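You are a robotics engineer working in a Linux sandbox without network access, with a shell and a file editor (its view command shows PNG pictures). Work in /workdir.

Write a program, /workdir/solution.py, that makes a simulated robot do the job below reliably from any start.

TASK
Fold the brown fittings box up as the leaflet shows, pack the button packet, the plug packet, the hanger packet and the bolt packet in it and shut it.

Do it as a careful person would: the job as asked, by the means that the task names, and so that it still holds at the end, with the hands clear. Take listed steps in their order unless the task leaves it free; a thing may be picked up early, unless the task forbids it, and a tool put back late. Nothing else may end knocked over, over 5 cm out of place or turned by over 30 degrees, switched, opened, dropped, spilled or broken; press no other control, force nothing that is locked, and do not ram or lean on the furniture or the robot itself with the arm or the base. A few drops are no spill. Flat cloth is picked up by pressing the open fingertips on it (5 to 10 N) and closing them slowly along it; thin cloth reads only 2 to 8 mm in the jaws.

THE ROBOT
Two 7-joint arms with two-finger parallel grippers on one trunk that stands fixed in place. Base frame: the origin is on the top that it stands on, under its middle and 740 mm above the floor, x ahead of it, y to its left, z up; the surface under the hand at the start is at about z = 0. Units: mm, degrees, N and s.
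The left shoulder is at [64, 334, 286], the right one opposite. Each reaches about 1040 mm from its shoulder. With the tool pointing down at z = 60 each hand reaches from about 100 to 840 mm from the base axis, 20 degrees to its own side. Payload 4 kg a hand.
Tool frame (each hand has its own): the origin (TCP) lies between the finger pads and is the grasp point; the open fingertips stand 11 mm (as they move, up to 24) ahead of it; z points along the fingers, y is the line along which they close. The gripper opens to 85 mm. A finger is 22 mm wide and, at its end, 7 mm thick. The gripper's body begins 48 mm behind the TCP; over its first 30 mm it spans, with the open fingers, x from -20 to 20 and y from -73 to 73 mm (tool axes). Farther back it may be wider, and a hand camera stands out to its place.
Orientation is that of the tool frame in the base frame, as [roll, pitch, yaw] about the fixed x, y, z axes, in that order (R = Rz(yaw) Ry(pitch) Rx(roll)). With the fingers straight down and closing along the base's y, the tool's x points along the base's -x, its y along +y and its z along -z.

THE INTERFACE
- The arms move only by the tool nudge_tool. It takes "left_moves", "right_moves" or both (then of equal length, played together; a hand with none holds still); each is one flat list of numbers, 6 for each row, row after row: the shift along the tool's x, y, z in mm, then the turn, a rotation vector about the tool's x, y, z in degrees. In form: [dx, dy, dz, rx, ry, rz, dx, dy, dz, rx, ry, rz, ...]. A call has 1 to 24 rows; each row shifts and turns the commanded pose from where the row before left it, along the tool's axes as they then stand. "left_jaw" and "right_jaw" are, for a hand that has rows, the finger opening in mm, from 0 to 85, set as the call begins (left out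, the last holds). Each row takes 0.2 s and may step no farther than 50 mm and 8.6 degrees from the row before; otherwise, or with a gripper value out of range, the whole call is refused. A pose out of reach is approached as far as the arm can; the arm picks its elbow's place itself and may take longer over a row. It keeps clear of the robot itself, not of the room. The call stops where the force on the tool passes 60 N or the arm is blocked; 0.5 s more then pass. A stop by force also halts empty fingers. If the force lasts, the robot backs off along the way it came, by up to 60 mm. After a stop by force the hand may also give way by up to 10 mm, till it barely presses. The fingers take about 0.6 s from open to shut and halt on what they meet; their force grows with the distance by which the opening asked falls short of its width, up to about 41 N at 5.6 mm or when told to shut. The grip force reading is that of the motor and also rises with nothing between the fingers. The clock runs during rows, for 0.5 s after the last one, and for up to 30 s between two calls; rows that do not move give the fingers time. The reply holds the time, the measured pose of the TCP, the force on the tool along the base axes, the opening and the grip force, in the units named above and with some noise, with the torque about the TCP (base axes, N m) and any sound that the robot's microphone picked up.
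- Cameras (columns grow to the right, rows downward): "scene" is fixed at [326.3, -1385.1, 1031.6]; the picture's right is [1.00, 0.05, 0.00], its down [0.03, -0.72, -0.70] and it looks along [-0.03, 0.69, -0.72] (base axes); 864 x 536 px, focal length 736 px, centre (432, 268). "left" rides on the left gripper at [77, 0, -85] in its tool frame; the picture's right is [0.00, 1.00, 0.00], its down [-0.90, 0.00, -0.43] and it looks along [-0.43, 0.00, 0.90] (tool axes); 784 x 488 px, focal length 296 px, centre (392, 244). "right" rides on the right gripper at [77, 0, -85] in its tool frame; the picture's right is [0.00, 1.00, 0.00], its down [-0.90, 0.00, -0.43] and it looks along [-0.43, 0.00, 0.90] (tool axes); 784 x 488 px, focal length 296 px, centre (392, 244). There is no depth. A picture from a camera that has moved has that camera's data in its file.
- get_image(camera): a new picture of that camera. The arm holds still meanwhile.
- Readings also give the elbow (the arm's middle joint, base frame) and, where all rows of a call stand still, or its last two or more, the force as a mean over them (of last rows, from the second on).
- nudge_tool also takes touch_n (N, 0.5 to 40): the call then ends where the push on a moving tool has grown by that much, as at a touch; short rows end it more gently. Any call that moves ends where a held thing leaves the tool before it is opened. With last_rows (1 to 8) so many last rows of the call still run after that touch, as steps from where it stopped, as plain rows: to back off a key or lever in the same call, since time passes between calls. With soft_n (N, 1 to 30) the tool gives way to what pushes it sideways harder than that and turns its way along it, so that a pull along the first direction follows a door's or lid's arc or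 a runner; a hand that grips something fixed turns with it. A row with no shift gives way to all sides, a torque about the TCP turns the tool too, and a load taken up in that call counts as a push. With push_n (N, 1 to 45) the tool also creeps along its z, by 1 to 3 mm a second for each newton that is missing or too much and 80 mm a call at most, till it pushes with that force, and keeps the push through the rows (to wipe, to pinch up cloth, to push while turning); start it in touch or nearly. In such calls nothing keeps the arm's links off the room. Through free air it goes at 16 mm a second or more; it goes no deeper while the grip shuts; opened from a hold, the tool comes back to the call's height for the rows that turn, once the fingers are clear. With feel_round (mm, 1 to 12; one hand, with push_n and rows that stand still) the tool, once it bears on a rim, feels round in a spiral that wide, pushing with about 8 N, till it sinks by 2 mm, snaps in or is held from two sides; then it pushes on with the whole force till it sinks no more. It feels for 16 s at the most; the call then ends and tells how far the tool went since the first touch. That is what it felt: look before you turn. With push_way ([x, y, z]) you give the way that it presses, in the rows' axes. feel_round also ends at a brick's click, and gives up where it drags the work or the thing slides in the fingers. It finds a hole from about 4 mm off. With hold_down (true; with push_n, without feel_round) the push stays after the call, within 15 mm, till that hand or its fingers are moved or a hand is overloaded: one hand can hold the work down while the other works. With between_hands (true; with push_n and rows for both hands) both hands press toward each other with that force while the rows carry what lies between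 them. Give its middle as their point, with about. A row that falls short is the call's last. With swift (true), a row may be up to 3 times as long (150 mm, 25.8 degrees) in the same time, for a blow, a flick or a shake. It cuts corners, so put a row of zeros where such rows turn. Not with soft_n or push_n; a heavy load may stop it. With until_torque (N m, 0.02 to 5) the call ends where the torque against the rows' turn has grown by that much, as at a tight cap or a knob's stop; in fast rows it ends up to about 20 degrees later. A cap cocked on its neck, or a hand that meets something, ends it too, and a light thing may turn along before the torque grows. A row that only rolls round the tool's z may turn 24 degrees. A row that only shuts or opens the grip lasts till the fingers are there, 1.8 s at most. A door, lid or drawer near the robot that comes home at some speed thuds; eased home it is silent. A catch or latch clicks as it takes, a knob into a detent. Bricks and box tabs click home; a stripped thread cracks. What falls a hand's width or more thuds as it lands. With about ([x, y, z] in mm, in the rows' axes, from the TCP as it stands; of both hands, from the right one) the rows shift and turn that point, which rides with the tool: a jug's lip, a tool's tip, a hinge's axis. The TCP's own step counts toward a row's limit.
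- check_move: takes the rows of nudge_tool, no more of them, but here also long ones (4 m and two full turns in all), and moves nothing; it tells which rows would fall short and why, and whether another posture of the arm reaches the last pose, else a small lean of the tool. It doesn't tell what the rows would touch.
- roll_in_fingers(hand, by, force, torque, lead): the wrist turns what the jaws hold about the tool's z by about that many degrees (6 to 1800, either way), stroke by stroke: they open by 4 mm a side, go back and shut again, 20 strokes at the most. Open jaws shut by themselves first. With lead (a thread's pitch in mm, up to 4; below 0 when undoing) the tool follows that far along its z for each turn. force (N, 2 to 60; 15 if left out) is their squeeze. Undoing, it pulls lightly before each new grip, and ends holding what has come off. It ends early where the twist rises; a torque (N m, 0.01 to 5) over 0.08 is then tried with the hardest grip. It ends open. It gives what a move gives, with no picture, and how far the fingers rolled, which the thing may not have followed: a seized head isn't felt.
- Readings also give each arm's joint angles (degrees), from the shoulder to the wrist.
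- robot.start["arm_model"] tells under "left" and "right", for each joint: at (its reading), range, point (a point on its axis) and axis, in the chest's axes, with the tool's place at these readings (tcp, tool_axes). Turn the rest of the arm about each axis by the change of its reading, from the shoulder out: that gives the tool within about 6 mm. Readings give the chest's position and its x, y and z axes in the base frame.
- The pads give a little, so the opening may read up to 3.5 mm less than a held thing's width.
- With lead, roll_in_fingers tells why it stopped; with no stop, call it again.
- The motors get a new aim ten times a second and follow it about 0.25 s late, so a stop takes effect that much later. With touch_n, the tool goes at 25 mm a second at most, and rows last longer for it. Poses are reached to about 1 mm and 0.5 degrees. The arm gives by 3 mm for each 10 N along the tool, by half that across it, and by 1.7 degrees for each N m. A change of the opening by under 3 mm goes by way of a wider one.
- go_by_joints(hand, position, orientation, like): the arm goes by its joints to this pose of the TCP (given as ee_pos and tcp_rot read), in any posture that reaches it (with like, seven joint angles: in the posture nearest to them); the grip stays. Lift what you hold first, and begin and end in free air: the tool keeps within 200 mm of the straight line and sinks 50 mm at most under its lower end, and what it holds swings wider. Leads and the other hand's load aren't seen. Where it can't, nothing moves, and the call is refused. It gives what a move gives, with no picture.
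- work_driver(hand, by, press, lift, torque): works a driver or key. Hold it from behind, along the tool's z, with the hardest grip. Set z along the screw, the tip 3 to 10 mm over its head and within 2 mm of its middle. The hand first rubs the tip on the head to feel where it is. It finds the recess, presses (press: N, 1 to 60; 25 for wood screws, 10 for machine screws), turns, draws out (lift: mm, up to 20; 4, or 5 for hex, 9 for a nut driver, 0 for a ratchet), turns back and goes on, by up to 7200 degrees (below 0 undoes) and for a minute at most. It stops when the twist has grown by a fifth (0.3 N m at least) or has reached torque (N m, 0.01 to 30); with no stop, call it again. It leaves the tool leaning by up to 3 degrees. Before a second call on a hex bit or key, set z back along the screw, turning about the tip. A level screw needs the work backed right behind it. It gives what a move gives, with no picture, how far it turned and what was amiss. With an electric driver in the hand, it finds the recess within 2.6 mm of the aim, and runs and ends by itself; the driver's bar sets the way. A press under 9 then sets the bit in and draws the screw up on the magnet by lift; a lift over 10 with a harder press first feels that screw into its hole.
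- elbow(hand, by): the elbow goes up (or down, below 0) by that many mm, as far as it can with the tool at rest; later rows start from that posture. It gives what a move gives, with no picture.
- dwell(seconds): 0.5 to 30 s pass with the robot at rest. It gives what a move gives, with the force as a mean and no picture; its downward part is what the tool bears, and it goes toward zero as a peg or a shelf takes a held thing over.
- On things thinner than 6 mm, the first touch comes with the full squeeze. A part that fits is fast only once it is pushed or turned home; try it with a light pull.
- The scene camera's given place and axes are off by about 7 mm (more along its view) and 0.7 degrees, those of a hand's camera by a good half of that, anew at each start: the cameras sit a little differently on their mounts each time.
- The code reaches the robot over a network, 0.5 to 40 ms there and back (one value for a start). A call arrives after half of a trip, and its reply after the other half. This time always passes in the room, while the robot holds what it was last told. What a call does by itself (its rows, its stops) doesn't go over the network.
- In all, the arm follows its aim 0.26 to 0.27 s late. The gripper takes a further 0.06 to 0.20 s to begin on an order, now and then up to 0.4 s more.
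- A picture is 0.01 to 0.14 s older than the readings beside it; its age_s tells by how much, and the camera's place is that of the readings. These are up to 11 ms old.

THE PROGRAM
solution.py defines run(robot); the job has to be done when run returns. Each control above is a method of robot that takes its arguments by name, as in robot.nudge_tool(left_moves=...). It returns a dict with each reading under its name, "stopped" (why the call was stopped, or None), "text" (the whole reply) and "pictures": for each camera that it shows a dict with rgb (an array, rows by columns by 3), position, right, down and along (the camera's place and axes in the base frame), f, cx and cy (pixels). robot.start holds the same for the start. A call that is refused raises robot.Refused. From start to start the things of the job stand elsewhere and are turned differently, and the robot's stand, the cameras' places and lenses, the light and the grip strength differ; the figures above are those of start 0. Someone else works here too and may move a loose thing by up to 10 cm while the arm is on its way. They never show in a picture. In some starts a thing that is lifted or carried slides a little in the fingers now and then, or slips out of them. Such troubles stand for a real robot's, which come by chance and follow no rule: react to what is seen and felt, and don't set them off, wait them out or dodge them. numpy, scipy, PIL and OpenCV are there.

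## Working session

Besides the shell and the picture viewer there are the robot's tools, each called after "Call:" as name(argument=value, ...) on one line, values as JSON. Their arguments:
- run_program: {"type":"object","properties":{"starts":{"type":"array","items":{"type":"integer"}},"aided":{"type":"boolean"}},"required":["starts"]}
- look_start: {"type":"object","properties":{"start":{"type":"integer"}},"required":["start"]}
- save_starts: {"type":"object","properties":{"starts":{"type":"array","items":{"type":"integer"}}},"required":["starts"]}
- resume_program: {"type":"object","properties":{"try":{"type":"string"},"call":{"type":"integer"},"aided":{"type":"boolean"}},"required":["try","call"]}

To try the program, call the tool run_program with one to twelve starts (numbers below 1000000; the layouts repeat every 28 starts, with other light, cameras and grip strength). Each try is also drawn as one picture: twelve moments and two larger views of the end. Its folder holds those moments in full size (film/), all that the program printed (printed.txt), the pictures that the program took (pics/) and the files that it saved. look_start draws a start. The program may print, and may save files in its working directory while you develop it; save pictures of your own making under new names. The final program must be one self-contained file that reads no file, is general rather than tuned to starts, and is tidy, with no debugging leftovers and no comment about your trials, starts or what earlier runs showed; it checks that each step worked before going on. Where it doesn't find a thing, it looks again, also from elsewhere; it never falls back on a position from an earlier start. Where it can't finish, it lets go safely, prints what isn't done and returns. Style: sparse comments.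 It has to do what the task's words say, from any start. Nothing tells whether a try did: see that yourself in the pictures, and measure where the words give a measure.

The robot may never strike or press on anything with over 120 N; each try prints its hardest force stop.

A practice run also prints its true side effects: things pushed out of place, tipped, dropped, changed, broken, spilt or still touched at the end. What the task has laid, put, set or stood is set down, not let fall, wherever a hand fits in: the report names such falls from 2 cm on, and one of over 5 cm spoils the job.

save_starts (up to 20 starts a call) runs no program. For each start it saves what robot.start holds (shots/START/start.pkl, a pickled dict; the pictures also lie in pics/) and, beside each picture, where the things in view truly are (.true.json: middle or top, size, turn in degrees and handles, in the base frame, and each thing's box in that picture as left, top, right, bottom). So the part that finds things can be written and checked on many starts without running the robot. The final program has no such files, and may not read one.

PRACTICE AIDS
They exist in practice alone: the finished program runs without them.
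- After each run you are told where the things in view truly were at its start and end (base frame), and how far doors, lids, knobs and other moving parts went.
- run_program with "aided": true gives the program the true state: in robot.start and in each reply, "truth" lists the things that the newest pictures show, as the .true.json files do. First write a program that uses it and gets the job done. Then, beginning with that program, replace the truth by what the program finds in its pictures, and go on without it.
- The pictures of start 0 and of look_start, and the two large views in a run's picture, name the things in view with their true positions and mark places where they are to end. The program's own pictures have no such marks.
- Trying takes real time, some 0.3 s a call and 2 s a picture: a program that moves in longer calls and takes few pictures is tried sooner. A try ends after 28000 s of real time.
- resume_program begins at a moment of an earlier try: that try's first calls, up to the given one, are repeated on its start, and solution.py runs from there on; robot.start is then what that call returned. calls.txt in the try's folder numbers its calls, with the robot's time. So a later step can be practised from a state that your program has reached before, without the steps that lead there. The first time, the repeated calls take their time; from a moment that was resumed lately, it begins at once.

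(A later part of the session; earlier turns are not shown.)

```bash
cd /workdir && cat src/d_arms.py src/f_plan.py
```

```text
# ---------------------------------------------------------------- moving

ENOUGH = 20


class Room:
    """The fixed things: the table (its y toward the wall), the walls, the leaflet and the robot's trunk."""
    CORNER, VOXEL = vec(-1000, -1400, 0), 15

    def __init__(self, table, leaflet):
        self.table, self.leaflet = table, leaflet
        layer = np.moveaxis(np.mgrid[:150, :188, :1], 0, -1) * self.VOXEL + self.CORNER
        solid = TRUNK + [(shoulder * (1, 1, 0), shoulder + Z * UPPER_ARM, 67) for shoulder in SHOULDER.values()]
        self.field = np.dstack([np.minimum(self.furniture_gap(layer + Z * z), self.trunk_gap(layer + Z * z, solid))
                                for z in range(0, 900, self.VOXEL)])

    @staticmethod
    def local(place, points):
        x, y = points[..., 0] - place[0], points[..., 1] - place[1]
        return x * cos(place[2]) + y * sin(place[2]), y * cos(place[2]) - x * sin(place[2])

    @staticmethod
    def trunk_gap(points, parts=TRUNK):
        return np.min([segment_distance(points, a, b) - radius for a, b, radius in parts], 0) - 4

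    def on_table(self, points):
        x, y = self.local(self.table, points)
        return np.minimum(TABLE_SIZE[0] / 2 - np.abs(x), TABLE_SIZE[1] / 2 - np.abs(y))

    def furniture_gap(self, points):
        x, y = self.local(self.leaflet, points)
        z = points[..., 2]
        side = np.abs(x) - 210
        profile = np.maximum(np.maximum(y - 96, z - 265), z * sin(30) - (y + 96) * cos(30))
        leaflet = np.where((side > 0) & (profile > 0), np.hypot(side, profile), np.maximum(side, profile))
        x, y = self.local(self.table, points)
        return np.min([leaflet - 12, TABLE_SIZE[1] / 2 - 10 - y, TABLE_SIZE[0] / 2 + 260 - np.abs(x)], 0)

    def gap(self, posture):
        voxels = np.moveaxis((posture.centres - self.CORNER) / self.VOXEL, -1, 0)
        hand = ndimage.map_coordinates(self.field, voxels, order=1, mode="nearest") - posture.radii
        centres, radii = posture.limb_spheres()
        limbs = np.minimum(self.furniture_gap(centres), self.trunk_gap(centres, TRUNK[-1:])) - radii
        return np.minimum(hand.min(-1), limbs.min(-1))

    def margin(self, hand, frames, poses, jaw):
        """For each frame, the least room to spare at any of the poses given in it; below 0 there is none."""
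        margin = np.full(len(frames), 99.0)
        for tip in apply(np.array(poses), hand_spheres(jaw)[:2, :3]).reshape(-1, 3):
            if (frames[:, 2] @ (*tip, 1) < 20).any():
                margin = np.minimum(margin, self.on_table(apply(frames, tip)[:, 0]) - 12)
        for measure, T in product((Posture.range_margin, self.gap), poses):
            alive = margin > 0
            if alive.any():
                margin[alive] = np.minimum(margin[alive], measure(Posture(hand, frames[alive] @ T, jaw)))
        return margin


class Rig:
    """The link to the robot."""

    def __init__(self, robot):
        self.robot, self.reply, self.clicks, self.mounts = robot, robot.start, 0, Mounts()

    def call(self, control, **arguments):
        try:
            self.reply = getattr(self.robot, control)(**arguments)
        except self.robot.Refused as refusal:
            raise Refused(f"the robot refused a move: {refusal}") from refusal
        self.clicks += str(self.reply.get("heard")).count("click")

    def look(self, *cameras):
        return [View(camera, self.robot.get_image(camera=camera)["pictures"][camera], self.mounts)
                for camera in cameras]

    def play(self, paths, **options):
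        """Takes each arm along its path, a pose to a row. Tells whether a touch ended it."""
        first, restarts = 0, 0
        while first < max(map(len, paths.values())):
            arguments = {}
            for arm, path in paths.items():
                arguments.update(arm.order(path[first:first + 24]))
            self.call("nudge_tool", **arguments, **options)
            stopped = self.reply["stopped"] or next((key for key in self.reply if "out of reach" in key), None)
            if not stopped:
                first += 24
                continue
            for arm in paths:
                arm.aim = arm.measured()
            if "as much as was asked" in stopped:
                return True
            restarts += 1
            if "left the tool" not in stopped or restarts > 5 or any(arm.width() < 1 for arm in paths):
                raise Failed(stopped)
            first += int(stopped.split("row ")[1].split()[0]) - 1 if "in row" in stopped else 24
        return False


class Arm:
    """One arm. Poses and forces are in self.frame, except for aim and measured."""

    def __init__(self, rig, hand):
        self.rig, self.hand, self.frame = rig, hand, np.eye(4)
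        self.aim, self.jaw, self.ordered_jaw = self.measured(), 85, 85
        self.idle, self.push_way, self.random = np.zeros(3), None, np.random.default_rng(0)

    def reading(self, name):
        return np.array(self.rig.reply[f"{self.hand}_{name}"], float)

    def measured(self):
        axes = Rotation.from_euler("xyz", self.reading("tcp_rot"), degrees=True).as_matrix()
        return pose(self.reading("ee_pos"), axes)

    def here(self):
        return inv(self.frame) @ self.measured()

    def posture(self):
        return Posture(self.hand, self.measured(), np.clip(self.width(), 0, 85))

    def width(self):
        return float(self.reading("gripper_width"))

    def height(self):
        return self.reading("ee_pos")[2]

    def loaded(self):
        return self.width() > self.jaw + 15

    def force(self):
        return (self.reading("contact_force") - self.idle) @ self.frame[:3, :3]

    def order(self, path):
        rows = []
        for T in path:
            shift, rotation = np.round(difference(self.aim, T), 1)
            self.aim = stepped(self.aim, shift, rotation)
            rows += shift.tolist() + rotation.tolist()
        arguments = {f"{self.hand}_moves": rows}
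        if self.jaw != self.ordered_jaw:
            arguments[f"{self.hand}_jaw"] = self.ordered_jaw = float(self.jaw)
        return arguments

    def move(self, *poses, step=30, swing=7, rest=0, jaw=None, **options):
        self.jaw = self.jaw if jaw is None else jaw
        path = [self.aim]
        for T in poses:
            start = path[-1]
            shift, rotation = difference(start, self.frame @ T)
            count = max(1, int(np.ceil(max(norm(shift) / step, norm(rotation) / swing))))
            path += [stepped(start, shift * k / count, rotation * k / count) for k in range(1, count + 1)]
        return self.rig.play({self: path[1:] + path[-1:] * rest}, **options)

    def grip(self, jaw):
        if jaw != self.jaw:
            self.move(rest=1, jaw=jaw)

    def settle(self, jaw):
        """Sets the opening and zeroes the force, in free air."""
        self.move(rest=3, jaw=jaw)
        self.idle = self.reading("contact_force")

    def dwell(self, seconds):
        self.rig.call("dwell", seconds=seconds)

    def lower(self, T):
        if self.move(T, touch_n=6):
            raise Failed(f"something was in the {self.hand} hand's way")

    def land(self, T):
        """Goes down till it touches near T. Gives the height above T."""
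        self.lower(raised(T, 7))
        if not self.move(raised(T, -8), step=3, touch_n=3):
            raise Failed(f"the {self.hand} hand met nothing to bear on")
        return self.here()[2, 3] - T[2, 3]

    def raise_elbow(self):
        sunk = self.posture().elbow[2] - self.reading("elbow")[2]
        if sunk > 5:
            self.rig.call("elbow", hand=self.hand, by=float(sunk + 20))
            note("  elbow", sunk, self.reading("joint angles"))

    def jump(self, T):
        """Goes by the joints to a pose in the base frame."""
        angles = Rotation.from_matrix(T[:3, :3]).as_euler("xyz", degrees=True)
        self.rig.call("go_by_joints", hand=self.hand, position=T[:3, 3].tolist(), orientation=angles.tolist(),
                      like=Posture(self.hand, T).joints.tolist())
        self.aim = T
        if self.rig.reply["stopped"]:
            self.aim = self.measured()
            raise Failed(self.rig.reply["stopped"])

    def routes(self, T, gap):
        """Lists of poses by which the joints can take the tool to T, given a posture's clearance."""
        start, goal = self.reading("joint angles"), Posture(self.hand, T).joints
        jaw = np.clip(self.width(), 0, 85)
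        needed = np.minimum(gap(Posture(self.hand, forward(self.hand, vec(start, goal)), jaw)) - 3, ENOUGH)
        share = np.linspace(0, 1, 25)

        def clear(a, b, first, last):
            joints = a[..., None, :] + (b - a)[..., None, :] * share[:, None]
            poses = forward(self.hand, joints.reshape(-1, 7))
            spots = poses[:, :3, 3].reshape(-1, len(share), 3)
            near, far = spots[:, :1], spots[:, -1:]
            least = np.minimum(first + norm(spots - near, axis=2) / 20, last + norm(spots - far, axis=2) / 20)
            good = gap(Posture(self.hand, poses, jaw)).reshape(least.shape) > np.minimum(least, ENOUGH)
            good &= segment_distance(spots, near, far + 0.01) < 185
            return (good & (spots[..., 2] > np.minimum(near, far)[..., 2] - 40)).all(1)

        if clear(start, goal, *needed)[0]:
            yield [T]
        trees, random = [[[start]], [[goal]]], self.random
        for _ in range(30):
            nodes = np.array([trail[-1] for trail in min(trees, key=len)])
            joints = np.vstack([random.choice(nodes, 90), start + (goal - start) * random.random((60, 1))])
            joints += random.normal(0, random.uniform(5, 45, (150, 1)), (150, 7)) * (0.7, 0.7, 0, 1, 1, 1, 1.5)
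            vias = Posture(self.hand, forward(self.hand, joints), jaw)
            joints = vias.joints[(vias.range_margin() > 5) & (gap(vias) > ENOUGH)]
            reached = [{}, {}]
            for tree, found, least in zip(trees, reached, needed):
                nodes = np.array([trail[-1] for trail in tree])
                nearest = norm(joints[:, None] - nodes, axis=2).argmin(1)
                first = np.where(nearest, ENOUGH, least)[:, None]
                for k in np.flatnonzero(clear(nodes[nearest], joints, first, ENOUGH)):
                    found[k] = tree[nearest[k]] + [joints[k]]
                tree += found.values()
            trails = [np.array(reached[0][k] + reached[1][k][-2::-1]) for k in reached[0] if k in reached[1]]
            if trails:
                trail = min(trails, key=lambda trail: norm(np.diff(trail, axis=0), axis=1).sum())
                yield [*forward(self.hand, trail[1:-1]), T]


# ---------------------------------------------------------------- planning where to do each step

LEAST = 5
Move = namedtuple("Move", "cost hand grasp target path", defaults=[None] * 4)
DRAGS = presses([(0, 0), (0, -120), (0, 210)], rolls=(0, 180))
CARRY_GRIPS = ((0, 0), (15, 28), (-15, -28))


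def next_steps(done):
    return next(filter(None, ([name for name in phase if name not in done] for phase in PHASES)), [])


def crowding(margin):
    """The cost of working with little room to spare, where moving the box costs 1."""
    return 1.2 * (np.maximum(AMPLE - margin, 0) / AMPLE) ** 2


def best_options(room, name, boxes, least, barred=()):
    """For each pose of the box, the best margin for a step and the hand, way and hold that give it."""
    step = step_for(name)
    limit = room.trunk_gap(apply(boxes, step.swept)).min(1)
    best, choice = np.full(len(boxes), least - 1.0), np.full(len(boxes), -1)
    choices, known = [], {}

    def margin(hand, way, index):
        values = known.setdefault((hand, way), np.full(len(boxes), np.nan, np.float32))
        new = index[np.isnan(values[index])]
        values[new] = room.margin(hand, boxes[new], way.poses, way.jaw)
        return values[index]

    def limbs(hand, T, hold, index):
        return Posture(hand, boxes[index] @ T).limb_gap(Posture(OTHER[hand], boxes[index] @ hold.poses[1]))

    def firmness(hand, hold, index):
        return (hold.reach - Posture(hand, boxes[index] @ hold.poses[1]).reach) / 6

    for (score, way, hold), hand in product(step.options, name[1:] if name in PACKING else HANDS):
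        index = np.flatnonzero(np.minimum(limit, score) > best + 1)
        if len(index) == 0 or (hand, way, hold) in barred:
            continue
        value = np.minimum(limit[index], score)
        tests = [partial(margin, hand, way)]
        if hold:
            value = np.minimum(value, firmness(OTHER[hand], hold, index) + (score - AMPLE) / 8)
            tests.append(partial(margin, OTHER[hand], hold))
            tests += [partial(limbs, hand, T, hold) for T in way.poses[:2] + way.poses[-2:]]
        for test in tests:
            if len(index):
                value = np.minimum(value, test(index))
                index, value = (part[value > best[index] + 1] for part in (index, value))
        best[index], choice[index] = value, len(choices)
        choices.append((hand, way, hold))
    return best, [choices[k] if k >= 0 else None for k in choice]


class Planner:
    """Finds the fewest moves of the box that give every step room, on a grid of places."""
    CELL = vec(20, 20, 10)

    def __init__(self, room, place):
        self.room, self.setbacks = room, Counter()
        self.corner = place - self.CELL * np.round((place - (-300, -900, 0)) / self.CELL)
        places = np.moveaxis(np.mgrid[:56, :91, :36], 0, -1) * self.CELL + self.corner
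        middle, balance = np.moveaxis(apply(planar(places), vec((0, 0, 0), (0, 90, 0))), -2, 0)
        self.used = (room.on_table(middle) > 70) & (room.on_table(balance) > 60) & (room.furniture_gap(middle) > 85)
        self.places = places[self.used]
        self.boxes = planar(self.places)

    def spread(self, values, outside):
        grid = np.full(self.used.shape, outside, values.dtype)
        grid[self.used] = values
        return grid

    def cells_from(self, place):
        off = self.places - place
        return norm(np.column_stack([off[:, :2], wrap(off[:, 2])]) / self.CELL, axis=1)

    @cache
    def box_margin(self, shape):
        return np.min([self.room.furniture_gap(apply(self.boxes, point)) for point in shape.shadow]
                      + [self.room.trunk_gap(apply(self.boxes, point + Z * RIM)) for point in shape.standing], 0)[:, 0]

    def free(self, shapes):
        return np.min([self.box_margin(shape) for shape in shapes], 0)

    @cache
    def step_cost(self, name):
        shapes = [shape_after(frozenset({name}))] if name in SIDES else phase_shapes(name)
        cost = np.full(len(self.boxes), np.inf)
        index = np.flatnonzero(self.free(shapes) > LEAST)
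        margin = best_options(self.room, name, self.boxes[index], LEAST)[0]
        overhang = np.maximum(-self.room.on_table(apply(self.boxes[index], shapes[0].shadow)), 0).max(1)
        cost[index] = np.where(margin > LEAST, crowding(margin) + 0.001 * overhang, np.inf)
        return cost

    @staticmethod
    @cache
    def wall_grasps(name):
        return list(product(HANDS, pinches([name], CARRY_GRIPS)))

    def grasps(self, done):
        """The hands and pinches that can move the box. Before a wall stands it is dragged, which is (None, None)."""
        walls = [side for side in SIDES if side in done] + ["front"] * ("inner" in done)
        return sum(map(self.wall_grasps, walls), []) or [(None, None)]

    @cache
    def grasp_margin(self, hand, grasp):
        if grasp:
            return self.room.margin(hand, self.boxes, grasp.poses, grasp.jaw)
        best = np.where(self.free(self.shapes(frozenset())) > LEAST, 0.0, AMPLE)
        for press, hand in product(DRAGS, HANDS):
            index = np.flatnonzero(best < AMPLE)
            best[index] = np.maximum(best[index], self.room.margin(hand, self.boxes[index], press.poses, 0))
        return best

    @cache
    def regions(self, shapes, hand, grasp):
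        """Labels that are the same for places which one grasp can move the box between; 0 where it can't."""
        grid = self.spread(np.minimum(self.grasp_margin(hand, grasp), self.free(shapes)) > LEAST, False)
        links = ndimage.generate_binary_structure(3, 1)
        links[1, 1, ::2] = grasp is not None
        labels, count = ndimage.label(np.dstack([grid, grid[..., 0]]), links)
        seam = np.zeros((count + 1,) * 2, bool)
        seam[labels[..., 0], labels[..., -1]] = True
        return connected_components(seam, directed=False)[1][labels[..., :-1][self.used]]

    @staticmethod
    def shapes(done):
        if done.issuperset(SIDES):
            return tuple(phase_shapes(next_steps(done)[0]))
        return (shape_after(done.intersection(SIDES)),)

    @cache
    def cost_to_finish(self, done):
        if not next_steps(done):
            return np.zeros(len(self.places))
        cost = np.min([self.step_cost(name) + self.cost_to_finish(done | {name}) for name in next_steps(done)], 0)
        for hand, grasp in self.grasps(done) * 3:
            labels = self.regions(self.shapes(done), hand, grasp)
            least = np.full(labels.max() + 1, np.inf)
            np.minimum.at(least, labels, cost)
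            cost = np.minimum(cost, np.where(labels > 0, 1 + least[labels], np.inf))
        return cost

    def discourage(self, action, place):
        """Makes an action that failed here dearer, so that another is soon tried."""
        if isinstance(action, Move):
            self.setbacks[action.hand, action.grasp] += 0.6
        else:
            self.step_cost(action)[self.cells_from(place) < 3] += 0.6
            self.cost_to_finish.cache_clear()

    def entry(self, done, place, hand, grasp):
        """The label of the grasp's region at or beside a place."""
        labels, distance = self.regions(self.shapes(done), hand, grasp), self.cells_from(place)
        nearest = np.where(labels > 0, distance, np.inf).argmin()
        return labels[nearest] if distance[nearest] < (1.8 if grasp else 4) else 0

    def best_move(self, done, place, away):
        best, distance = Move(np.inf), self.cells_from(place)
        for hand, grasp in self.grasps(done):
            margin = self.room.margin(hand, planar([place]), grasp.poses, grasp.jaw)[0] if grasp else AMPLE
            label = self.entry(done, place, hand, grasp) if margin > 0 else 0
            if label:
                region = self.regions(self.shapes(done), hand, grasp) == label
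                cost = np.where(region, self.cost_to_finish(done), np.inf) + self.setbacks[hand, grasp]
                cost += 1 + 0.002 * distance + 0.2 * (crowding(margin) + crowding(self.grasp_margin(hand, grasp)))
                cost += (0.001 * grasp.lean if grasp else 0) + 5 * (away & (distance < 0.25))
                if cost.min() < best.cost:
                    best = Move(cost.min(), hand, grasp, self.places[cost.argmin()])
        return best

    def plan(self, done, place, possible):
        """The steps and moves that finish the job, each with what is done before it and where the box then is."""
        actions = []
        while next_steps(done):
            cell = self.cells_from(place).argmin()
            costs = {name: self.step_cost(name)[cell] + self.cost_to_finish(done | {name})[cell]
                     for name in (next_steps(done) if actions else possible)}
            name, move = min(costs, key=costs.get, default=None), self.best_move(done, place, not costs)
            stay = costs.get(name, np.inf)
            if min(stay, move.cost) == np.inf or len(actions) > 50:
                raise Failed("there is no room for the remaining steps")
            if stay <= move.cost:
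                actions.append((done, place, name))
                done |= {name}
            else:
                actions.append((done, place, move._replace(path=self.path(done, place, move))))
                place = move.target
        return actions

    def path(self, done, place, move):
        """Places from here to the move's target, close together."""
        margin = np.minimum(self.grasp_margin(move.hand, move.grasp), self.free(self.shapes(done)))
        margin = self.spread(np.float32(np.clip(margin, -20, AMPLE)), -20)
        toll = np.where(margin > LEAST, 1 + 10 * crowding(margin), 300).astype(np.float32)
        steps = [sign * step for step in np.eye(3, dtype=int)[:3 if move.grasp else 2] for sign in (1, -1)]
        cell, goal = (np.round((end - self.corner) / self.CELL).astype(int) for end in (place, move.target))
        goal[2] = goal[2] if move.grasp else cell[2]
        far = np.full(margin.shape, np.inf, np.float32)
        far[tuple(goal % far.shape)] = 0
        for _ in range(140):
            far = np.minimum(far, toll + np.min([np.roll(far, step, (0, 1, 2)) for step in steps], 0))
        trail = [(place - self.corner) / self.CELL, cell]
        while far[tuple(trail[-1] % far.shape)] > 0:
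            trail.append(min((trail[-1] + step for step in steps), key=lambda to: far[tuple(to % far.shape)]))

        def margins(cells):
            return ndimage.map_coordinates(margin, np.transpose(cells), order=1, mode="grid-wrap")

        def shortcut(i, j):
            straight = margins(np.linspace(trail[i], trail[j], j - i + 1))
            return j == i + 1 or (straight > np.minimum(margins(trail[i:j + 1]), 16) - 2).all()

        kept = [0]
        while kept[-1] < len(trail) - 1:
            kept.append(next(j for j in reversed(range(len(trail))) if shortcut(kept[-1], j)))
        legs = [np.linspace(trail[i], trail[j], 2 + int(norm((trail[j] - trail[i]) * (1.3, 1.3, 3))))[1:]
                for i, j in zip(kept, kept[1:])]
        return self.corner + self.CELL * np.vstack(trail[:1] + legs)
```

```bash
cd /workdir && cat dev/tail.py; cat lg sm; ls runs | tail -30; grep -l "didn't click" runs/*/log.txt
```

```text
# ======== development only
import pickle as _pk, time as _time, traceback as _tb, os as _os
np.set_printoptions(precision=1, suppress=True, linewidth=250)
_log = open('log.txt', 'w'); _rec = open('rec.bin', 'wb'); _S = dict(job=None, calls=0, truth={}, pics=0)
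def _things(r):
    t = r.get('truth') or []
    return {x['name'].replace('brown fittings box', '').strip() or 'box': x for x in (t['things'] if isinstance(t, dict) else t)}
def _trueplace(T):
    b = T['box']; ys = [wrap(atan(T[n]['axis'][1], T[n]['axis'][0]) - sg - b['yaw']) for n, sg in (('front wall', 180), ('back wall', 0), ('left side', 90), ('right side', -90)) if n in T]
    return vec(*b['centre'][:2], b['yaw'] + (np.mean(ys) / 2 if ys else 0))
def _f(v):
    if isinstance(v, (float, np.floating)): return '%.2f' % v if abs(v) < 3 else '%.1f' % v
    if isinstance(v, np.ndarray): return '[' + ' '.join('%.0f' % a if abs(a) > 9.9 else '%.1f' % a for a in v.ravel()) + ']'
    if isinstance(v, (tuple, list)): return '(' + ' '.join(map(_f, v)) + ')'
    return str(v)
def note(*a, arm=None, fit=None, job=None, views=None, trace=False):
    if job: _S['job'] = job
    job = _S['job']; T = _S['truth']; out = [_f(v) for v in a]; g = lambda v: ' '.join('%.0f' % x for x in v)
    if arm:
        H = arm.here(); out += ['| tip', g(H[:3, 3] + H[:3, 2] * 24), 'e', g((arm.measured() - arm.aim)[:3, 3] @ arm.frame[:3, :3]), 'F', g(arm.force()), 'w', str(arm.width())]
        now = {''.join(w[0] for w in n.split()): round(t['now']) for n, t in sorted(T.items()) if 'now' in t}; old = _S.setdefault('ang', {})
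        out += [f'{k}={v}' for k, v in now.items() if abs(v - old.get(k, 0)) > 1]; old.update({k: v for k, v in now.items() if abs(v - old.get(k, 0)) > 1})
        if 'box' in T: out += ['box', _f(place_of(inv(arm.frame) @ planar(_trueplace(T))))] + (['tilt%.0f' % T['box']['tilt']] if T['box']['tilt'] > 1 else [])
    if fit:
        out += ['doubt %.2f share %.2f' % (fit.doubt, fit.share), 'pic%d' % _S['pics']]
        if 'box' in T: out += ['ERR', _f(place_of(inv(planar(_trueplace(T))) @ planar(fit.place)))]
    if a[0] == '==' or trace: out += ['call', str(_S['calls']), 't', str(job.rig.reply['time']), 'cpu %.0f' % _time.process_time()]
    if a[0] == '==':
        m = job.rig.mounts
        _pk.dump(dict(done=job.done, packets={k: tuple(v) for k, v in job.packets.items()}, room=(job.room.table, job.room.leaflet), place=job.place, mounts=m.__dict__, clicks=job.rig.clicks, grid=(job.planner.corner,), arms={h: (x.aim, x.jaw) for h, x in job.arms.items()}), open('state%d.pkl' % _S['calls'], 'wb'))
    if fit: _S.setdefault('fits', []).append((_S['pics'], job.done, job.place, tuple(fit[:3]), _trueplace(T) if 'box' in T else None)); _pk.dump(_S['fits'], open('fits.pkl', 'wb'))
    if trace: out += [' < '.join(f'{f.name}' for f in _tb.extract_tb(a[1].__traceback__)[::-1][:4])]
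    print(*out, file=_log, flush=True)
    if trace:
        _S['fails'] = _S.get('fails', 0) + 1
        if _S['fails'] >= MAXFAIL: raise SystemExit
    if a[0] == '==' and UNTIL in job.done: raise SystemExit
class _Spy:
    def __init__(s, r): s._r = r; s.start = r.start; s.Refused = r.Refused; _S['truth'] = _things(r.start)
    def __getattr__(s, n):
        def f(**k):
            try: r = getattr(s._r, n)(**k)
            except s._r.Refused as e: print('REFUSED', n, str(e)[:200], file=_log, flush=True); raise
            _S['calls'] += 1; _S['pics'] += n == 'get_image'; _S['truth'] = _things(r)
            if n != 'get_image': _rec.write(_pk.dumps((_S['calls'], n, k, {q: r[q] for q in r if q.startswith(('left_', 'right_', 'time', 'stopped'))}))); _rec.flush()
            if r.get('heard'): print('HEARD', r['heard'], file=_log, flush=True)
            if r.get('stopped') and 'was asked' not in r['stopped'] and 'left the tool' not in r['stopped']: print('STOP', _S['calls'], r['stopped'][:90], _f(np.array(r['left_joint angles'])), _f(np.array(r['right_joint angles'])), _f(np.array(r['left_contact_force'])), _f(np.array(r['right_contact_force'])), file=_log, flush=True)
            for key in r:
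                if 'out of reach' in key: print('SHORT', _S['calls'], r[key], file=_log, flush=True)
            return r
        return f
_run = run
def run(robot):
    if STATE:
        st = _pk.loads(STATE)
        def survey(job):
            job.done, job.place, job.room = st['done'], st['place'], Room(*st['room']); job.packets = {k: Sighting(*v) for k, v in st['packets'].items()}
            job.rig.mounts.__dict__.update(st['mounts']); job.rig.clicks = st['clicks']
            for h, (aim, jaw) in st['arms'].items(): x = job.arms[h]; x.aim, x.jaw, x.ordered_jaw = aim, jaw, jaw
            job.planner = Planner(job.room, *st['grid'])
        Job.survey = survey; _S['calls'] = CALL0
    try: _run(_Spy(robot))
    except SystemExit: pass
    except Exception: print(_tb.format_exc(), file=_log, flush=True)
    print('END t', _S['job'].rig.reply['time'], 'cpu %.0f' % _time.process_time(), file=_log, flush=True)
#!/bin/bash
# lg RUN START RANGES : compact log lines
sed -n "$3" /workdir/runs/$1_start$2/log.txt | sed -E 's/^ +//; s/\| tip //; s/ doubt [0-9.]+ share/ sh/; s/; the commanded.*one//; s/-0 /0 /g' | cut -c1-${4:-125}; echo
#!/usr/bin/env python3
# sm RUN : compact summary of every start's log
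import sys,glob,re
for d in sorted(glob.glob(f'/workdir/runs/{sys.argv[1]}_*'),key=lambda d:int(re.sub(r'\D','',d.split('start')[1]) or 0)):
    L=open(d+'/log.txt').read().splitlines(); out=[]; err=0; share=1; ref=0
    for i,l in enumerate(L):
        if l.startswith('=='):
            n=l[3:l.index(' call')]; out.append('drag' if 'None' in n else 'mv' if '[' in n else n.strip('(')[:2])
        elif l.startswith('park'): out.append('P')
        elif l.startswith('barred'): out[-1]+='x'
        elif l.startswith('REFUSED'): ref+=1
        elif l.startswith(('FAILED','STOP','SHORT')) and not (L+[''])[i+1].startswith(('  elbow','FAILED stop')): out.append(f'\n    !{i+1} '+re.sub(r'; the commanded.*one| t [0-9.]+ cpu [0-9]+| .the readings.*stop.','',l)[:120]+'\n   ')
        elif l.startswith('Traceback'): out.append('\n'+'\n'.join(L[-8:]))
        elif l.startswith('END'): out.append(l)
        m=re.search(r'ERR \[(.*?)\]',l)
        if m and l.startswith('check'): v=list(map(float,m[1].split())); err=max(err,abs(v[0]),abs(v[1]),3*abs(v[2]))
        m=re.search(r'share (\S+)',l)
        if m and l.startswith('check'): share=min(share,float(m[1]))
    print(d.split('_')[1][5:],f'(L{int(d.split("start")[1].split("_")[0])%28})',' '.join(out),f'err{err:.1f} sh{share} ref{ref}')
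061_start2
061_start20
061_start22
061_start23
061_start26
061_start37
061_start41
061_start46
061_start49
062_start30
062_start31
062_start32
062_start34
062_start36
062_start39
062_start43
062_start44
062_start45
062_start50
062_start52
062_start55
063_start31
064_start2
064_start24
064_start31
064_start39
064_start50
064_start52
064_start62
064_start65
runs/060_start1/log.txt
runs/064_start2/log.txt
runs/064_start39/log.txt
```

```bash
cd /workdir && for r in 060_start1 064_start2 064_start39; do echo "#### $r"; n=$(grep -n "^== inner" runs/$r/log.txt | head -1 | cut -d: -f1); m=$((n+62)); ./lg ${r%_*} ${r#*start} "$n,${m}p" 135; done
```

```text
#### 060_start1
== inner call 347 t 729.4 cpu 68
with right 0 hold 28 [86 26] at [300 -508 21]
check_box [-2.2 1.4 0.5] sh 0.58 pic68 ERR [-1.6 0.5 0.3]
pinch 85 16 32 e -1 1 0 F 1 0 2 w 3.2 ls=79 rs=89 box [-1.6 -0.4 -0.3]
check_box [-2.9 -0.6 -0.1] sh 0.60 pic71 ERR [-1.3 0.8 0.3]
up 0 -106 77 e 0 0 -1 F -1 -2 1 w 0.2 fw=76 iw=5 lfe=85 ls=75 rfe=89 wt=6 box [1.3 -0.8 -0.6]
over 0 -52 55 e 0 -2 4 F 0 -4 7 w 0.2 fw=91 iw=9 lfe=104 ls=90 rfe=96 wt=86 box [1.5 2.3 -2.2]
free 0 -196 88 e 0 0 0 F 0 -2 0 w 0.2 fw=51 iw=2 lfe=79 ls=79 rfe=87 wt=48 box [2.2 -1.2 -0.3]
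in -1 -59 57 e -1 0 1 F 0 -2 0 w 55.2 fw=90 iw=4 lfe=104 rfe=90 wt=59 box [1.7 0.1 -0.3]
roll 48 42 -1 -62 53 e -1 -1 1 F 1 -1 4 w 48.4 fw=88 iw=6 ls=83 wt=70 box [2.2 -1.2 -0.3]
roll 44 42 0 -62 48 e 0 1 0 F 0 -2 3 w 45.0 fw=90 iw=9 lfe=106 ls=87 wt=78 box [2.2 -1.2 -0.3]
roll 44 42 0 -62 45 e 0 0 1 F 0 -2 4 w 44.6 lfe=103 ls=90 wt=87 box [2.2 -1.2 -0.3]
roll 40 40 0 -63 41 e 0 0 1 F -2 0 6 w 40.3 iw=14 lfe=97 ls=92 wt=95 box [2.2 -1.2 -0.3]
roll 37 24 1 -65 25 e 1 0 2 F -1 -1 5 w 38.0 iw=35 lfe=90 ls=90 wt=98 box [2.2 -1.2 -0.3]
roll 33 8 0 -67 8 e 0 0 1 F 0 -1 0 w 34.6 iw=54 box [2.2 -1.2 -0.3]
roll 25 7 0 -72 8 e 0 0 2 F 0 -1 4 w 27.6 iw=62 box [2.2 -1.2 -0.3]
roll 17 7 0 -72 8 e 0 2 1 F 1 2 5 w 25.6 iw=72 wt=89 box [1.9 -2.1 -0.3]
roll 12 7 1 -75 9 e 1 2 2 F 2 1 5 w 21.9 iw=86 wt=80 box [1.9 -2.1 0.5]
roll 0 7 0 -77 9 e 0 1 2 F 1 2 6 w 18.2 iw=97 ls=88 wt=73 box [1.9 -2.1 0.5]
click 0 0 -79 57 e 0 -2 11 F -2 1 23 w 0.0 iw=107 wt=70 box [2.2 -1.2 -0.3]
click 0 -24 -78 58 e 0 0 0 F -1 -1 3 w 0.0 box [2.2 -1.2 -0.3]
click 0 25 -77 58 e 0 0 0 F -1 -1 4 w 0.0 box [2.2 -1.2 -0.3]
FAILED the tabs didn't click home call 400 t 812.5 cpu 69 perform < fold < advance < finish
find_box (([295 -508 21] 1.80 0.58) ([295 -508 21] 1.80 0.58)) sh 0.58 pic74 ERR [-1.7 0.5 0.2]
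find_box (([296 -508 21] 1.02 0.79) ([296 -508 21] 1.02 0.79)) sh 0.79 pic76 ERR [-1.2 0.4 0.3]
packet button (1.71 [680 -337 1.5] (66 40 20))
packet plug (1.55 [678 -458 3.0] (64 42 18))
packet hanger (1.48 [621 -719 0.0] (70 40 18))
packet bolt (1.13 [681 -578 1.5] (62 36 18))
== inner call 412 t 828.9 cpu 72
with right 0 hold 28 [86 26] at [296 -508 21]
check_box [-1.0 -0.7 -0.2] sh 0.61 pic81 ERR [-2.3 0.1 0.2]
pinch 86 16 32 e 0 1 0 F -1 1 0 w 3.1 box [-0.8 0.0 -0.2]
check_box [-1.5 -0.3 0.0] sh 0.58 pic84 ERR [-0.7 0.2 0.2]
up -1 -105 77 e -1 1 -1 F -1 0 1 w 0.0 box [0.7 -0.2 -0.2]
over 0 -49 53 e 0 0 1 F 0 1 3 w 0.0 fw=75 iw=63 wt=54 box [0.7 -0.2 -0.2]
free 0 -197 87 e 0 -1 -1 F -1 2 0 w 0.0 fw=52 iw=59 ls=84 rfe=87 box [0.7 -0.2 -0.2]
in 0 -61 56 e 0 -1 0 F -2 0 1 w 55.8 fw=84 iw=57 rfe=89 wt=49 box [1.0 0.7 -0.5]
roll 48 42 -1 -62 52 e -1 0 0 F -1 0 -1 w 48.4 fw=86 box [1.0 0.7 -1.0]
roll 44 42 -1 -63 48 e -1 -1 0 F -2 -1 1 w 44.7 box [0.1 1.1 -1.0]
roll 44 42 0 -62 44 e 0 0 0 F -1 -1 1 w 44.7 iw=61 box [1.0 0.7 -1.0]
roll 40 40 0 -64 40 e 0 -1 1 F -1 0 3 w 40.2 iw=74 wt=45 box [1.0 0.7 -1.0]
roll 37 24 0 -65 24 e 0 0 1 F -1 0 5 w 37.7 fw=88 iw=93 box [1.0 0.7 -0.5]
roll 33 8 0 -68 8 e 0 -1 1 F -1 1 1 w 33.4 iw=86 ls=87 wt=66 box [0.7 -0.2 -0.2]
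roll 25 7 0 -72 7 e 0 -1 1 F -2 -1 1 w 25.3 iw=94 wt=70 box [1.0 0.7 -0.2]
roll 17 7 0 -75 8 e 0 0 1 F 0 1 0 w 18.7 fw=90 iw=98 wt=73 box [0.7 -0.2 -0.2]
roll 12 7 0 -77 8 e 0 0 1 F 0 3 4 w 15.3 iw=105 wt=69 box [0.3 -1.2 -0.2]
roll 0 7 0 -80 8 e 0 -1 1 F 0 2 3 w 9.8 iw=111 box [0.3 -1.2 -0.2]
HEARD click, click
click 2 1 -77 56 e 1 0 10 F -1 5 21 w 0.0 iw=98 ls=89 wt=82 box [0.7 -0.2 -0.2]
== flap call 459 t 906.8 cpu 74
with left 0 hold 16 [4.7 150] at [293 -509 21]
check_box [0.2 0.1 -0.1] sh 0.76 pic88 ERR [-0.4 0.3 0.1]
bear 0 155 5 e 0 -1 5 F -3 -2 16 w 0.0 box [0.4 -0.3 -0.1]
hold 40 0 155 5 e 2 1 4 F 2 0 40 w 0.0 box [0.4 -0.3 -0.1]
hold 40 0 155 5 e 0 1 4 F -2 -1 39 w 0.0 box [0.4 -0.3 -0.1]
check_box [0.1 0.1 -0.0] sh 0.74 pic91 ERR [-0.3 0.3 0.1]
pry -0.86 9 3.6 0 310 1 e 0 5 1 F 2 9 6 w 42.5 box [0.3 -0.3 -0.1]
pry -0.86 13 4.8 0 309 1 e 0 8 0 F 1 16 9 w 44.7 box [0.3 -0.3 -0.1]
lifted 0 292 36 e 0 5 3 F 3 12 10 w 44.1 lf=51 box [0.3 -0.3 -0.1]
bent -1 257 32 e -1 2 -1 F 1 3 0 w 41.3 lf=116 box [0.3 3.5 -0.1]
eased 0 154 6 e 0 0 5 F 0 2 4 w 0.0 lf=67 box [0.4 -0.3 -0.1]
== (right [500 -448 81]) call 492 t 966.0 cpu 75

#### 064_start2
== inner call 280 t 557.7 cpu 78
with right -18 hold 28 [86 26] at [232 -333 1.2]
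check_box [-2.1 3.0 -1.9] sh 0.91 pic61 ERR [-3.4 -1.4 -0.4]
pinch 86 15 32 e 0 0 0 F 0 -1 1 w 3.3 fw=14 rs=89 box [-0.6 0.3 0.4]
check_box [-2.9 -0.4 -0.2] sh 0.88 pic64 ERR [-2.3 -0.8 -0.1]
up 0 -107 81 e 0 -1 0 F 1 -2 -1 w 0.0 fw=68 iw=14 lfe=83 ls=75 rfe=88 wt=12 box [2.3 1.8 -0.2]
over 1 -50 58 e 1 -1 3 F 1 -3 7 w 0.0 fw=90 iw=22 lfe=105 ls=90 rfe=90 wt=79 box [3.3 3.8 -1.0]
free -1 -196 91 e -1 0 0 F 2 -1 0 w 0.0 fw=51 iw=10 lfe=78 ls=78 rfe=87 wt=43 box [3.3 0.8 0.1]
in 4 -59 59 e -1 0 0 F 1 -2 0 w 55.2 fw=90 iw=13 lfe=103 rfe=90 wt=52 box [3.3 1.8 -0.2]
roll 48 42 4 -62 56 e 1 0 1 F 2 -1 3 w 48.3 iw=18 ls=81 wt=61 box [2.3 0.8 0.1]
roll 44 42 3 -62 52 e 1 0 1 F 2 0 3 w 44.8 iw=22 lfe=107 ls=85 wt=68 box [2.3 0.8 0.1]
roll 44 42 2 -62 49 e 2 -1 2 F 2 -2 4 w 44.8 ls=89 wt=76 box [2.3 0.8 0.1]
roll 40 40 1 -64 45 e 1 0 2 F 1 0 3 w 40.0 fw=88 lfe=93 wt=89 box [2.3 0.8 -0.2]
roll 37 24 0 -65 28 e 0 0 1 F 1 1 3 w 37.1 iw=38 lfe=90 wt=97 box [3.3 0.8 0.1]
roll 33 8 0 -67 11 e 0 0 0 F 1 2 0 w 33.7 iw=55 box [3.4 -0.2 0.9]
roll 25 7 1 -70 11 e 0 1 1 F 0 1 3 w 27.8 iw=63 box [3.4 -0.2 0.9]
roll 17 7 1 -74 12 e 0 1 2 F 0 0 3 w 20.5 fw=90 iw=91 wt=76 box [3.4 -1.2 0.9]
roll 12 7 0 -76 12 e 0 1 2 F -1 3 7 w 14.7 iw=105 wt=69 box [3.3 0.8 0.6]
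roll 0 7 1 -78 12 e 1 1 2 F 1 1 9 w 10.0 iw=111 box [3.3 0.8 0.6]
click 0 0 -76 61 e 0 0 0 F 1 -1 3 w 0.1 iw=108 box [3.3 0.8 0.1]
click 0 -25 -77 61 e 0 0 0 F 1 0 2 w 0.1 box [3.3 0.8 0.1]
click 0 26 -76 61 e 0 0 0 F 0 0 3 w 0.1 box [3.3 0.8 0.1]
FAILED the tabs didn't click home call 327 t 633.1 cpu 78 perform < fold < advance < finish
find_box (([227 -331 -0.9] 1.29 0.91) ([227 -331 -0.9] 1.29 0.91)) sh 0.91 pic67 ERR [-3.1 -0.6 -0.1]
packet button (1.91 [270 301 123] (66 40 20))
packet plug (1.79 [280 189 0.0] (64 42 18))
packet hanger (1.78 [172 316 165] (70 40 18))
packet bolt (1.61 [18 141 117] (62 36 18))
== inner call 335 t 636.4 cpu 81
with right -18 hold 28 [86 26] at [227 -331 -0.9]
check_box [-0.3 -0.2 0.0] sh 0.91 pic72 ERR [-3.4 -0.8 -0.0]
pinch 87 15 32 e 0 0 1 F -1 0 -2 w 2.7 box [0.4 1.7 -0.2]
check_box [-1.9 0.6 -0.2] sh 0.88 pic75 ERR [-2.3 -0.1 0.0]
up 1 -106 81 e 1 0 0 F -1 1 0 w 0.1 box [2.3 1.1 -0.0]
over 0 -49 54 e 0 0 0 F -1 1 0 w 0.1 iw=106 box [2.3 0.1 -0.0]
free 0 -196 92 e 0 0 0 F 0 1 0 w 0.1 box [2.3 1.1 -0.0]
in 4 -60 59 e 0 -1 0 F -1 -1 0 w 56.0 fw=84 iw=57 ls=83 wt=47 box [2.3 2.1 -0.8]
roll 48 42 3 -62 54 e 0 0 0 F 0 0 -1 w 48.5 fw=86 box [1.3 1.1 -0.0]
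roll 44 42 2 -63 51 e 0 0 0 F -1 0 -1 w 44.3 box [2.3 1.1 -0.0]
roll 44 42 1 -62 48 e 1 0 0 F 0 2 1 w 44.3 iw=62 box [1.3 1.1 -0.0]
roll 40 40 0 -64 43 e 0 0 0 F 0 0 0 w 40.3 iw=72 box [2.3 1.1 -0.0]
roll 37 24 0 -65 27 e 0 0 0 F 0 -1 0 w 37.3 fw=88 iw=79 ls=86 wt=61 box [2.3 1.1 -0.0]
roll 33 8 0 -67 11 e 0 0 0 F -1 0 -1 w 32.6 iw=84 ls=88 wt=69 box [2.3 1.1 -0.0]
roll 25 7 0 -72 11 e 0 -1 1 F 0 0 1 w 23.8 iw=93 wt=72 box [2.3 1.1 -0.0]
roll 17 7 0 -75 11 e 0 0 1 F 0 1 1 w 16.7 fw=90 iw=102 wt=70 box [2.3 1.1 -0.0]
roll 12 7 0 -78 11 e 0 0 0 F 0 1 0 w 12.5 iw=104 wt=74 box [1.3 1.1 -0.0]
roll 0 7 0 -78 11 e 0 0 0 F 1 0 3 w 9.7 box [1.3 0.1 -0.0]
HEARD click, click
click 2 0 -76 59 e 0 0 0 F 1 2 2 w 0.0 iw=95 wt=84 box [1.3 0.1 0.3]
== (wing -1) call 382 t 712.6 cpu 83
with left 0 hold 27 [23 182] at [225 -330 -1.1]
check_box [-0.8 -0.6 -0.1] sh 0.86 pic79 ERR [-2.1 -0.7 -0.1]
bear 15 190 8 e 0 0 5 F 0 0 14 w 0.0 box [2.1 0.7 0.1]
hold 40 15 190 7 e 0 0 4 F 1 0 39 w 0.0 box [2.1 0.7 0.1]
hold 40 15 190 7 e -1 1 4 F 0 0 42 w 0.0 box [2.1 0.7 0.1]
check_box [0.5 -1.0 -0.0] sh 0.76 pic82 ERR [-1.6 -1.6 -0.1]
pry -0.66 9 2.62 -105 225 1 e -6 0 1 F -10 0 1 w 41.6 box [1.6 1.6 0.1]
pry -0.66 12.8 3.4 -104 224 1 e -9 -1 1 F -16 2 1 w 42.7 box [1.6 1.6 0.1]
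lifted -89 225 35 e -7 0 3 F -11 1 6 w 41.8 llw=49 box [1.6 1.6 0.1]
bent -33 225 16 e -1 0 1 F -4 1 1 w 40.5 llw=158 box [-1.2 1.6 0.1]
eased 16 190 8 e -1 0 5 F -1 1 4 w 0.0 llw=93 box [2.1 0.7 0.1]
== flap call 415 t 769.7 cpu 84
with right 0 hold 38 [-15 155] at [224 -332 -1.2]

#### 064_start39
== inner call 312 t 674.0 cpu 72
with right -18 hold 28 [86 26] at [298 -361 41]
check_box [-2.3 1.1 -1.8] sh 0.64 pic65 ERR [-0.7 2.0 -0.1]
pinch 86 15 31 e 0 -1 0 F 0 -1 2 w 3.0 fw=13 rs=89 box [-0.7 -2.2 0.1]
check_box [-1.9 -0.6 0.2] sh 0.70 pic68 ERR [-1.1 2.9 0.1]
up -2 -107 83 e -2 -1 2 F 1 -2 1 w 0.0 fw=70 iw=15 lfe=83 ls=76 rfe=88 wt=14 box [0.4 -2.2 -0.8]
over 1 -52 58 e 1 -2 3 F -1 -5 9 w 0.0 fw=91 iw=32 lfe=103 ls=87 rfe=99 wt=68 box [1.5 0.7 -1.2]
free -1 -195 90 e -1 1 -1 F 1 0 -2 w 0.0 fw=51 iw=16 lfe=79 ls=79 rfe=87 wt=36 box [1.1 -2.9 -0.1]
in 3 -59 59 e -2 1 0 F 0 -2 1 w 55.3 fw=90 iw=21 lfe=100 rfe=90 wt=47 box [1.0 -1.5 -0.3]
roll 48 42 4 -62 55 e 0 0 0 F 0 -2 2 w 48.8 iw=27 ls=82 wt=52 box [1.6 -0.7 -0.3]
roll 44 42 2 -62 51 e 0 0 0 F 0 -1 2 w 44.3 iw=29 lfe=98 ls=85 wt=63 box [1.0 -1.5 -0.3]
roll 44 42 3 -62 48 e 2 0 1 F 0 -2 4 w 44.3 iw=35 wt=66 box [0.2 -0.8 -0.3]
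roll 40 40 1 -64 43 e 1 0 0 F 2 -1 3 w 40.1 iw=32 lfe=94 ls=88 wt=82 box [-1.2 -1.0 -0.8]
roll 37 24 0 -66 26 e 1 0 -1 F 1 0 1 w 38.2 iw=40 lfe=90 ls=90 wt=96 box [0.2 -0.8 -0.8]
roll 33 8 0 -68 10 e 0 -1 -1 F 0 1 1 w 33.3 iw=57 box [0.2 -0.8 -0.3]
roll 25 7 1 -72 10 e 1 -1 0 F 0 3 1 w 27.3 iw=66 wt=94 box [1.0 -1.5 -0.1]
roll 17 7 1 -76 10 e 1 -1 0 F 1 3 6 w 20.0 iw=93 wt=75 box [0.4 -2.2 -0.1]
roll 12 7 1 -79 11 e 1 -1 1 F 0 1 5 w 12.3 iw=108 ls=88 wt=69 box [0.2 -0.8 -0.1]
roll 0 7 1 -79 11 e 1 -1 0 F 1 0 6 w 9.3 iw=111 box [0.2 -0.8 -0.1]
click 0 1 -78 61 e 0 0 0 F 1 0 3 w 0.0 iw=109 box [0.1 0.6 -0.8]
click 0 -25 -76 61 e 0 0 0 F 0 0 2 w 0.0 box [0.1 0.6 -0.8]
click 0 24 -76 61 e 0 0 0 F 0 0 2 w 0.0 box [0.1 0.6 -0.8]
FAILED the tabs didn't click home call 363 t 768.7 cpu 72 perform < fold < advance < finish
find_box (([292 -358 38] 1.73 0.66) ([292 -358 38] 1.73 0.66)) sh 0.66 pic71 ERR [-0.6 2.5 0.3]
find_box (([292 -359 38] 1.22 0.63) ([292 -359 38] 1.22 0.63)) sh 0.63 pic73 ERR [-0.4 2.1 0.3]
packet button (1.48 [698 -577 0.0] (66 40 20))
packet plug (1.76 [695 -336 1.5] (64 42 18))
packet hanger (1.65 [609 -667 60] (70 40 18))
packet bolt (2.82 [600 -756 1.5] (62 36 18))
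== inner call 374 t 776.0 cpu 76
with right -18 hold 28 [86 26] at [292 -359 38]
check_box [-0.2 0.2 0.0] sh 0.61 pic78 ERR [-0.4 2.3 0.3]
pinch 87 15 32 e 0 0 0 F 0 1 0 w 3.0 box [0.4 -2.3 -0.3]
check_box [-1.5 -0.1 -0.0] sh 0.69 pic81 ERR [-1.6 3.2 0.1]
up 2 -105 82 e 2 1 1 F 1 1 0 w 0.0 iw=107 box [1.6 -3.2 -0.1]
over 0 -49 55 e 0 0 1 F 0 0 1 w 0.0 box [1.6 -3.2 -0.1]
free -1 -197 92 e -1 -1 1 F 2 0 1 w 0.0 box [1.6 -3.2 -0.1]
in 6 -61 58 e 1 -1 0 F 0 -2 0 w 56.0 fw=87 iw=61 ls=84 wt=50 box [0.8 -2.5 -0.5]
roll 48 42 4 -62 54 e 1 -1 0 F 1 -2 0 w 47.8 fw=90 lfe=93 box [0.8 -2.5 -0.5]
roll 44 42 2 -63 50 e 1 0 -1 F 0 -1 -1 w 44.4 box [0.8 -2.5 -0.5]
roll 44 42 1 -62 47 e 0 0 0 F 1 -2 0 w 44.4 box [-0.0 -1.9 -0.5]
roll 40 40 0 -64 44 e 0 0 0 F 2 -2 3 w 40.7 iw=68 wt=48 box [0.6 -1.1 -0.5]
roll 37 24 1 -65 27 e 1 1 0 F 2 0 -1 w 45.6 fw=88 iw=120 lfe=89 wt=4 box [0.8 -2.5 -0.3]
roll 33 8 1 -68 11 e 1 -1 0 F 1 -3 2 w 33.0 iw=115 ls=86 wt=34 box [1.4 -1.8 -0.5]
roll 25 7 0 -72 11 e 0 0 0 F 2 0 0 w 28.0 iw=107 wt=52 box [1.2 -0.4 -0.5]
roll 17 7 0 -77 11 e 0 -1 1 F 0 -2 2 w 15.0 fw=90 iw=117 ls=88 wt=57 box [1.2 -0.4 -0.5]
roll 12 7 0 -79 10 e 0 -1 0 F 0 0 3 w 11.6 wt=60 box [0.4 0.3 -0.5]
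roll 0 7 1 -80 11 e 1 -1 1 F 1 -3 6 w 9.6 iw=120 box [0.6 -1.1 -0.3]
click 0 0 -77 69 e 0 0 0 F 1 0 5 w 0.1 fw=43 iw=82 lfe=78 ls=80 rfe=86 wt=31 box [1.2 -0.4 -0.5]
click 0 -22 -76 67 e 0 0 0 F 3 1 6 w 0.1 fw=40 ls=83 wt=34 box [-6.1 1.6 -2.3]
click 0 20 -73 61 e 0 0 0 F -1 1 4 w 0.1 fw=44 iw=84 lfe=90 ls=90 wt=39 box [-0.0 -1.9 -0.3]
FAILED the tabs didn't click home call 422 t 855.1 cpu 77 perform < fold < advance < finish
find_box (([287 -360 37] 1.87 0.65) ([287 -360 37] 1.87 0.65)) sh 0.65 pic84 ERR [0.1 2.9 0.3]
find_box (([288 -360 37] 1.40 0.60) ([288 -360 37] 1.40 0.60)) sh 0.60 pic86 ERR [0.2 2.3 0.3]
packet button (1.48 [698 -577 0.0] (66 40 20))
packet plug (1.76 [695 -336 1.5] (64 42 18))
packet hanger (1.65 [609 -667 60] (70 40 18))
packet bolt (2.82 [600 -756 1.5] (62 36 18))
== (right [402 -425 50]) call 433 t 862.7 cpu 81
check_box [0.8 0.8 0.1] sh 0.67 pic91 ERR [1.3 2.5 0.3]
pinch 86 1 31 e 0 1 0 F 0 1 1 w 2.8 fw=42 iw=68 lfe=78 ls=79 wt=32 box [0.1 -2.3 -0.2]
carried [402 -425 50] [-7.3 34 -4.3 115 4.9 31 -40] 87 0 31 e 0 0 0 F -1 2 4 w 2.8 box [-0.3 -2.8 -0.3]
== inner call 445 t 891.3 cpu 82
```

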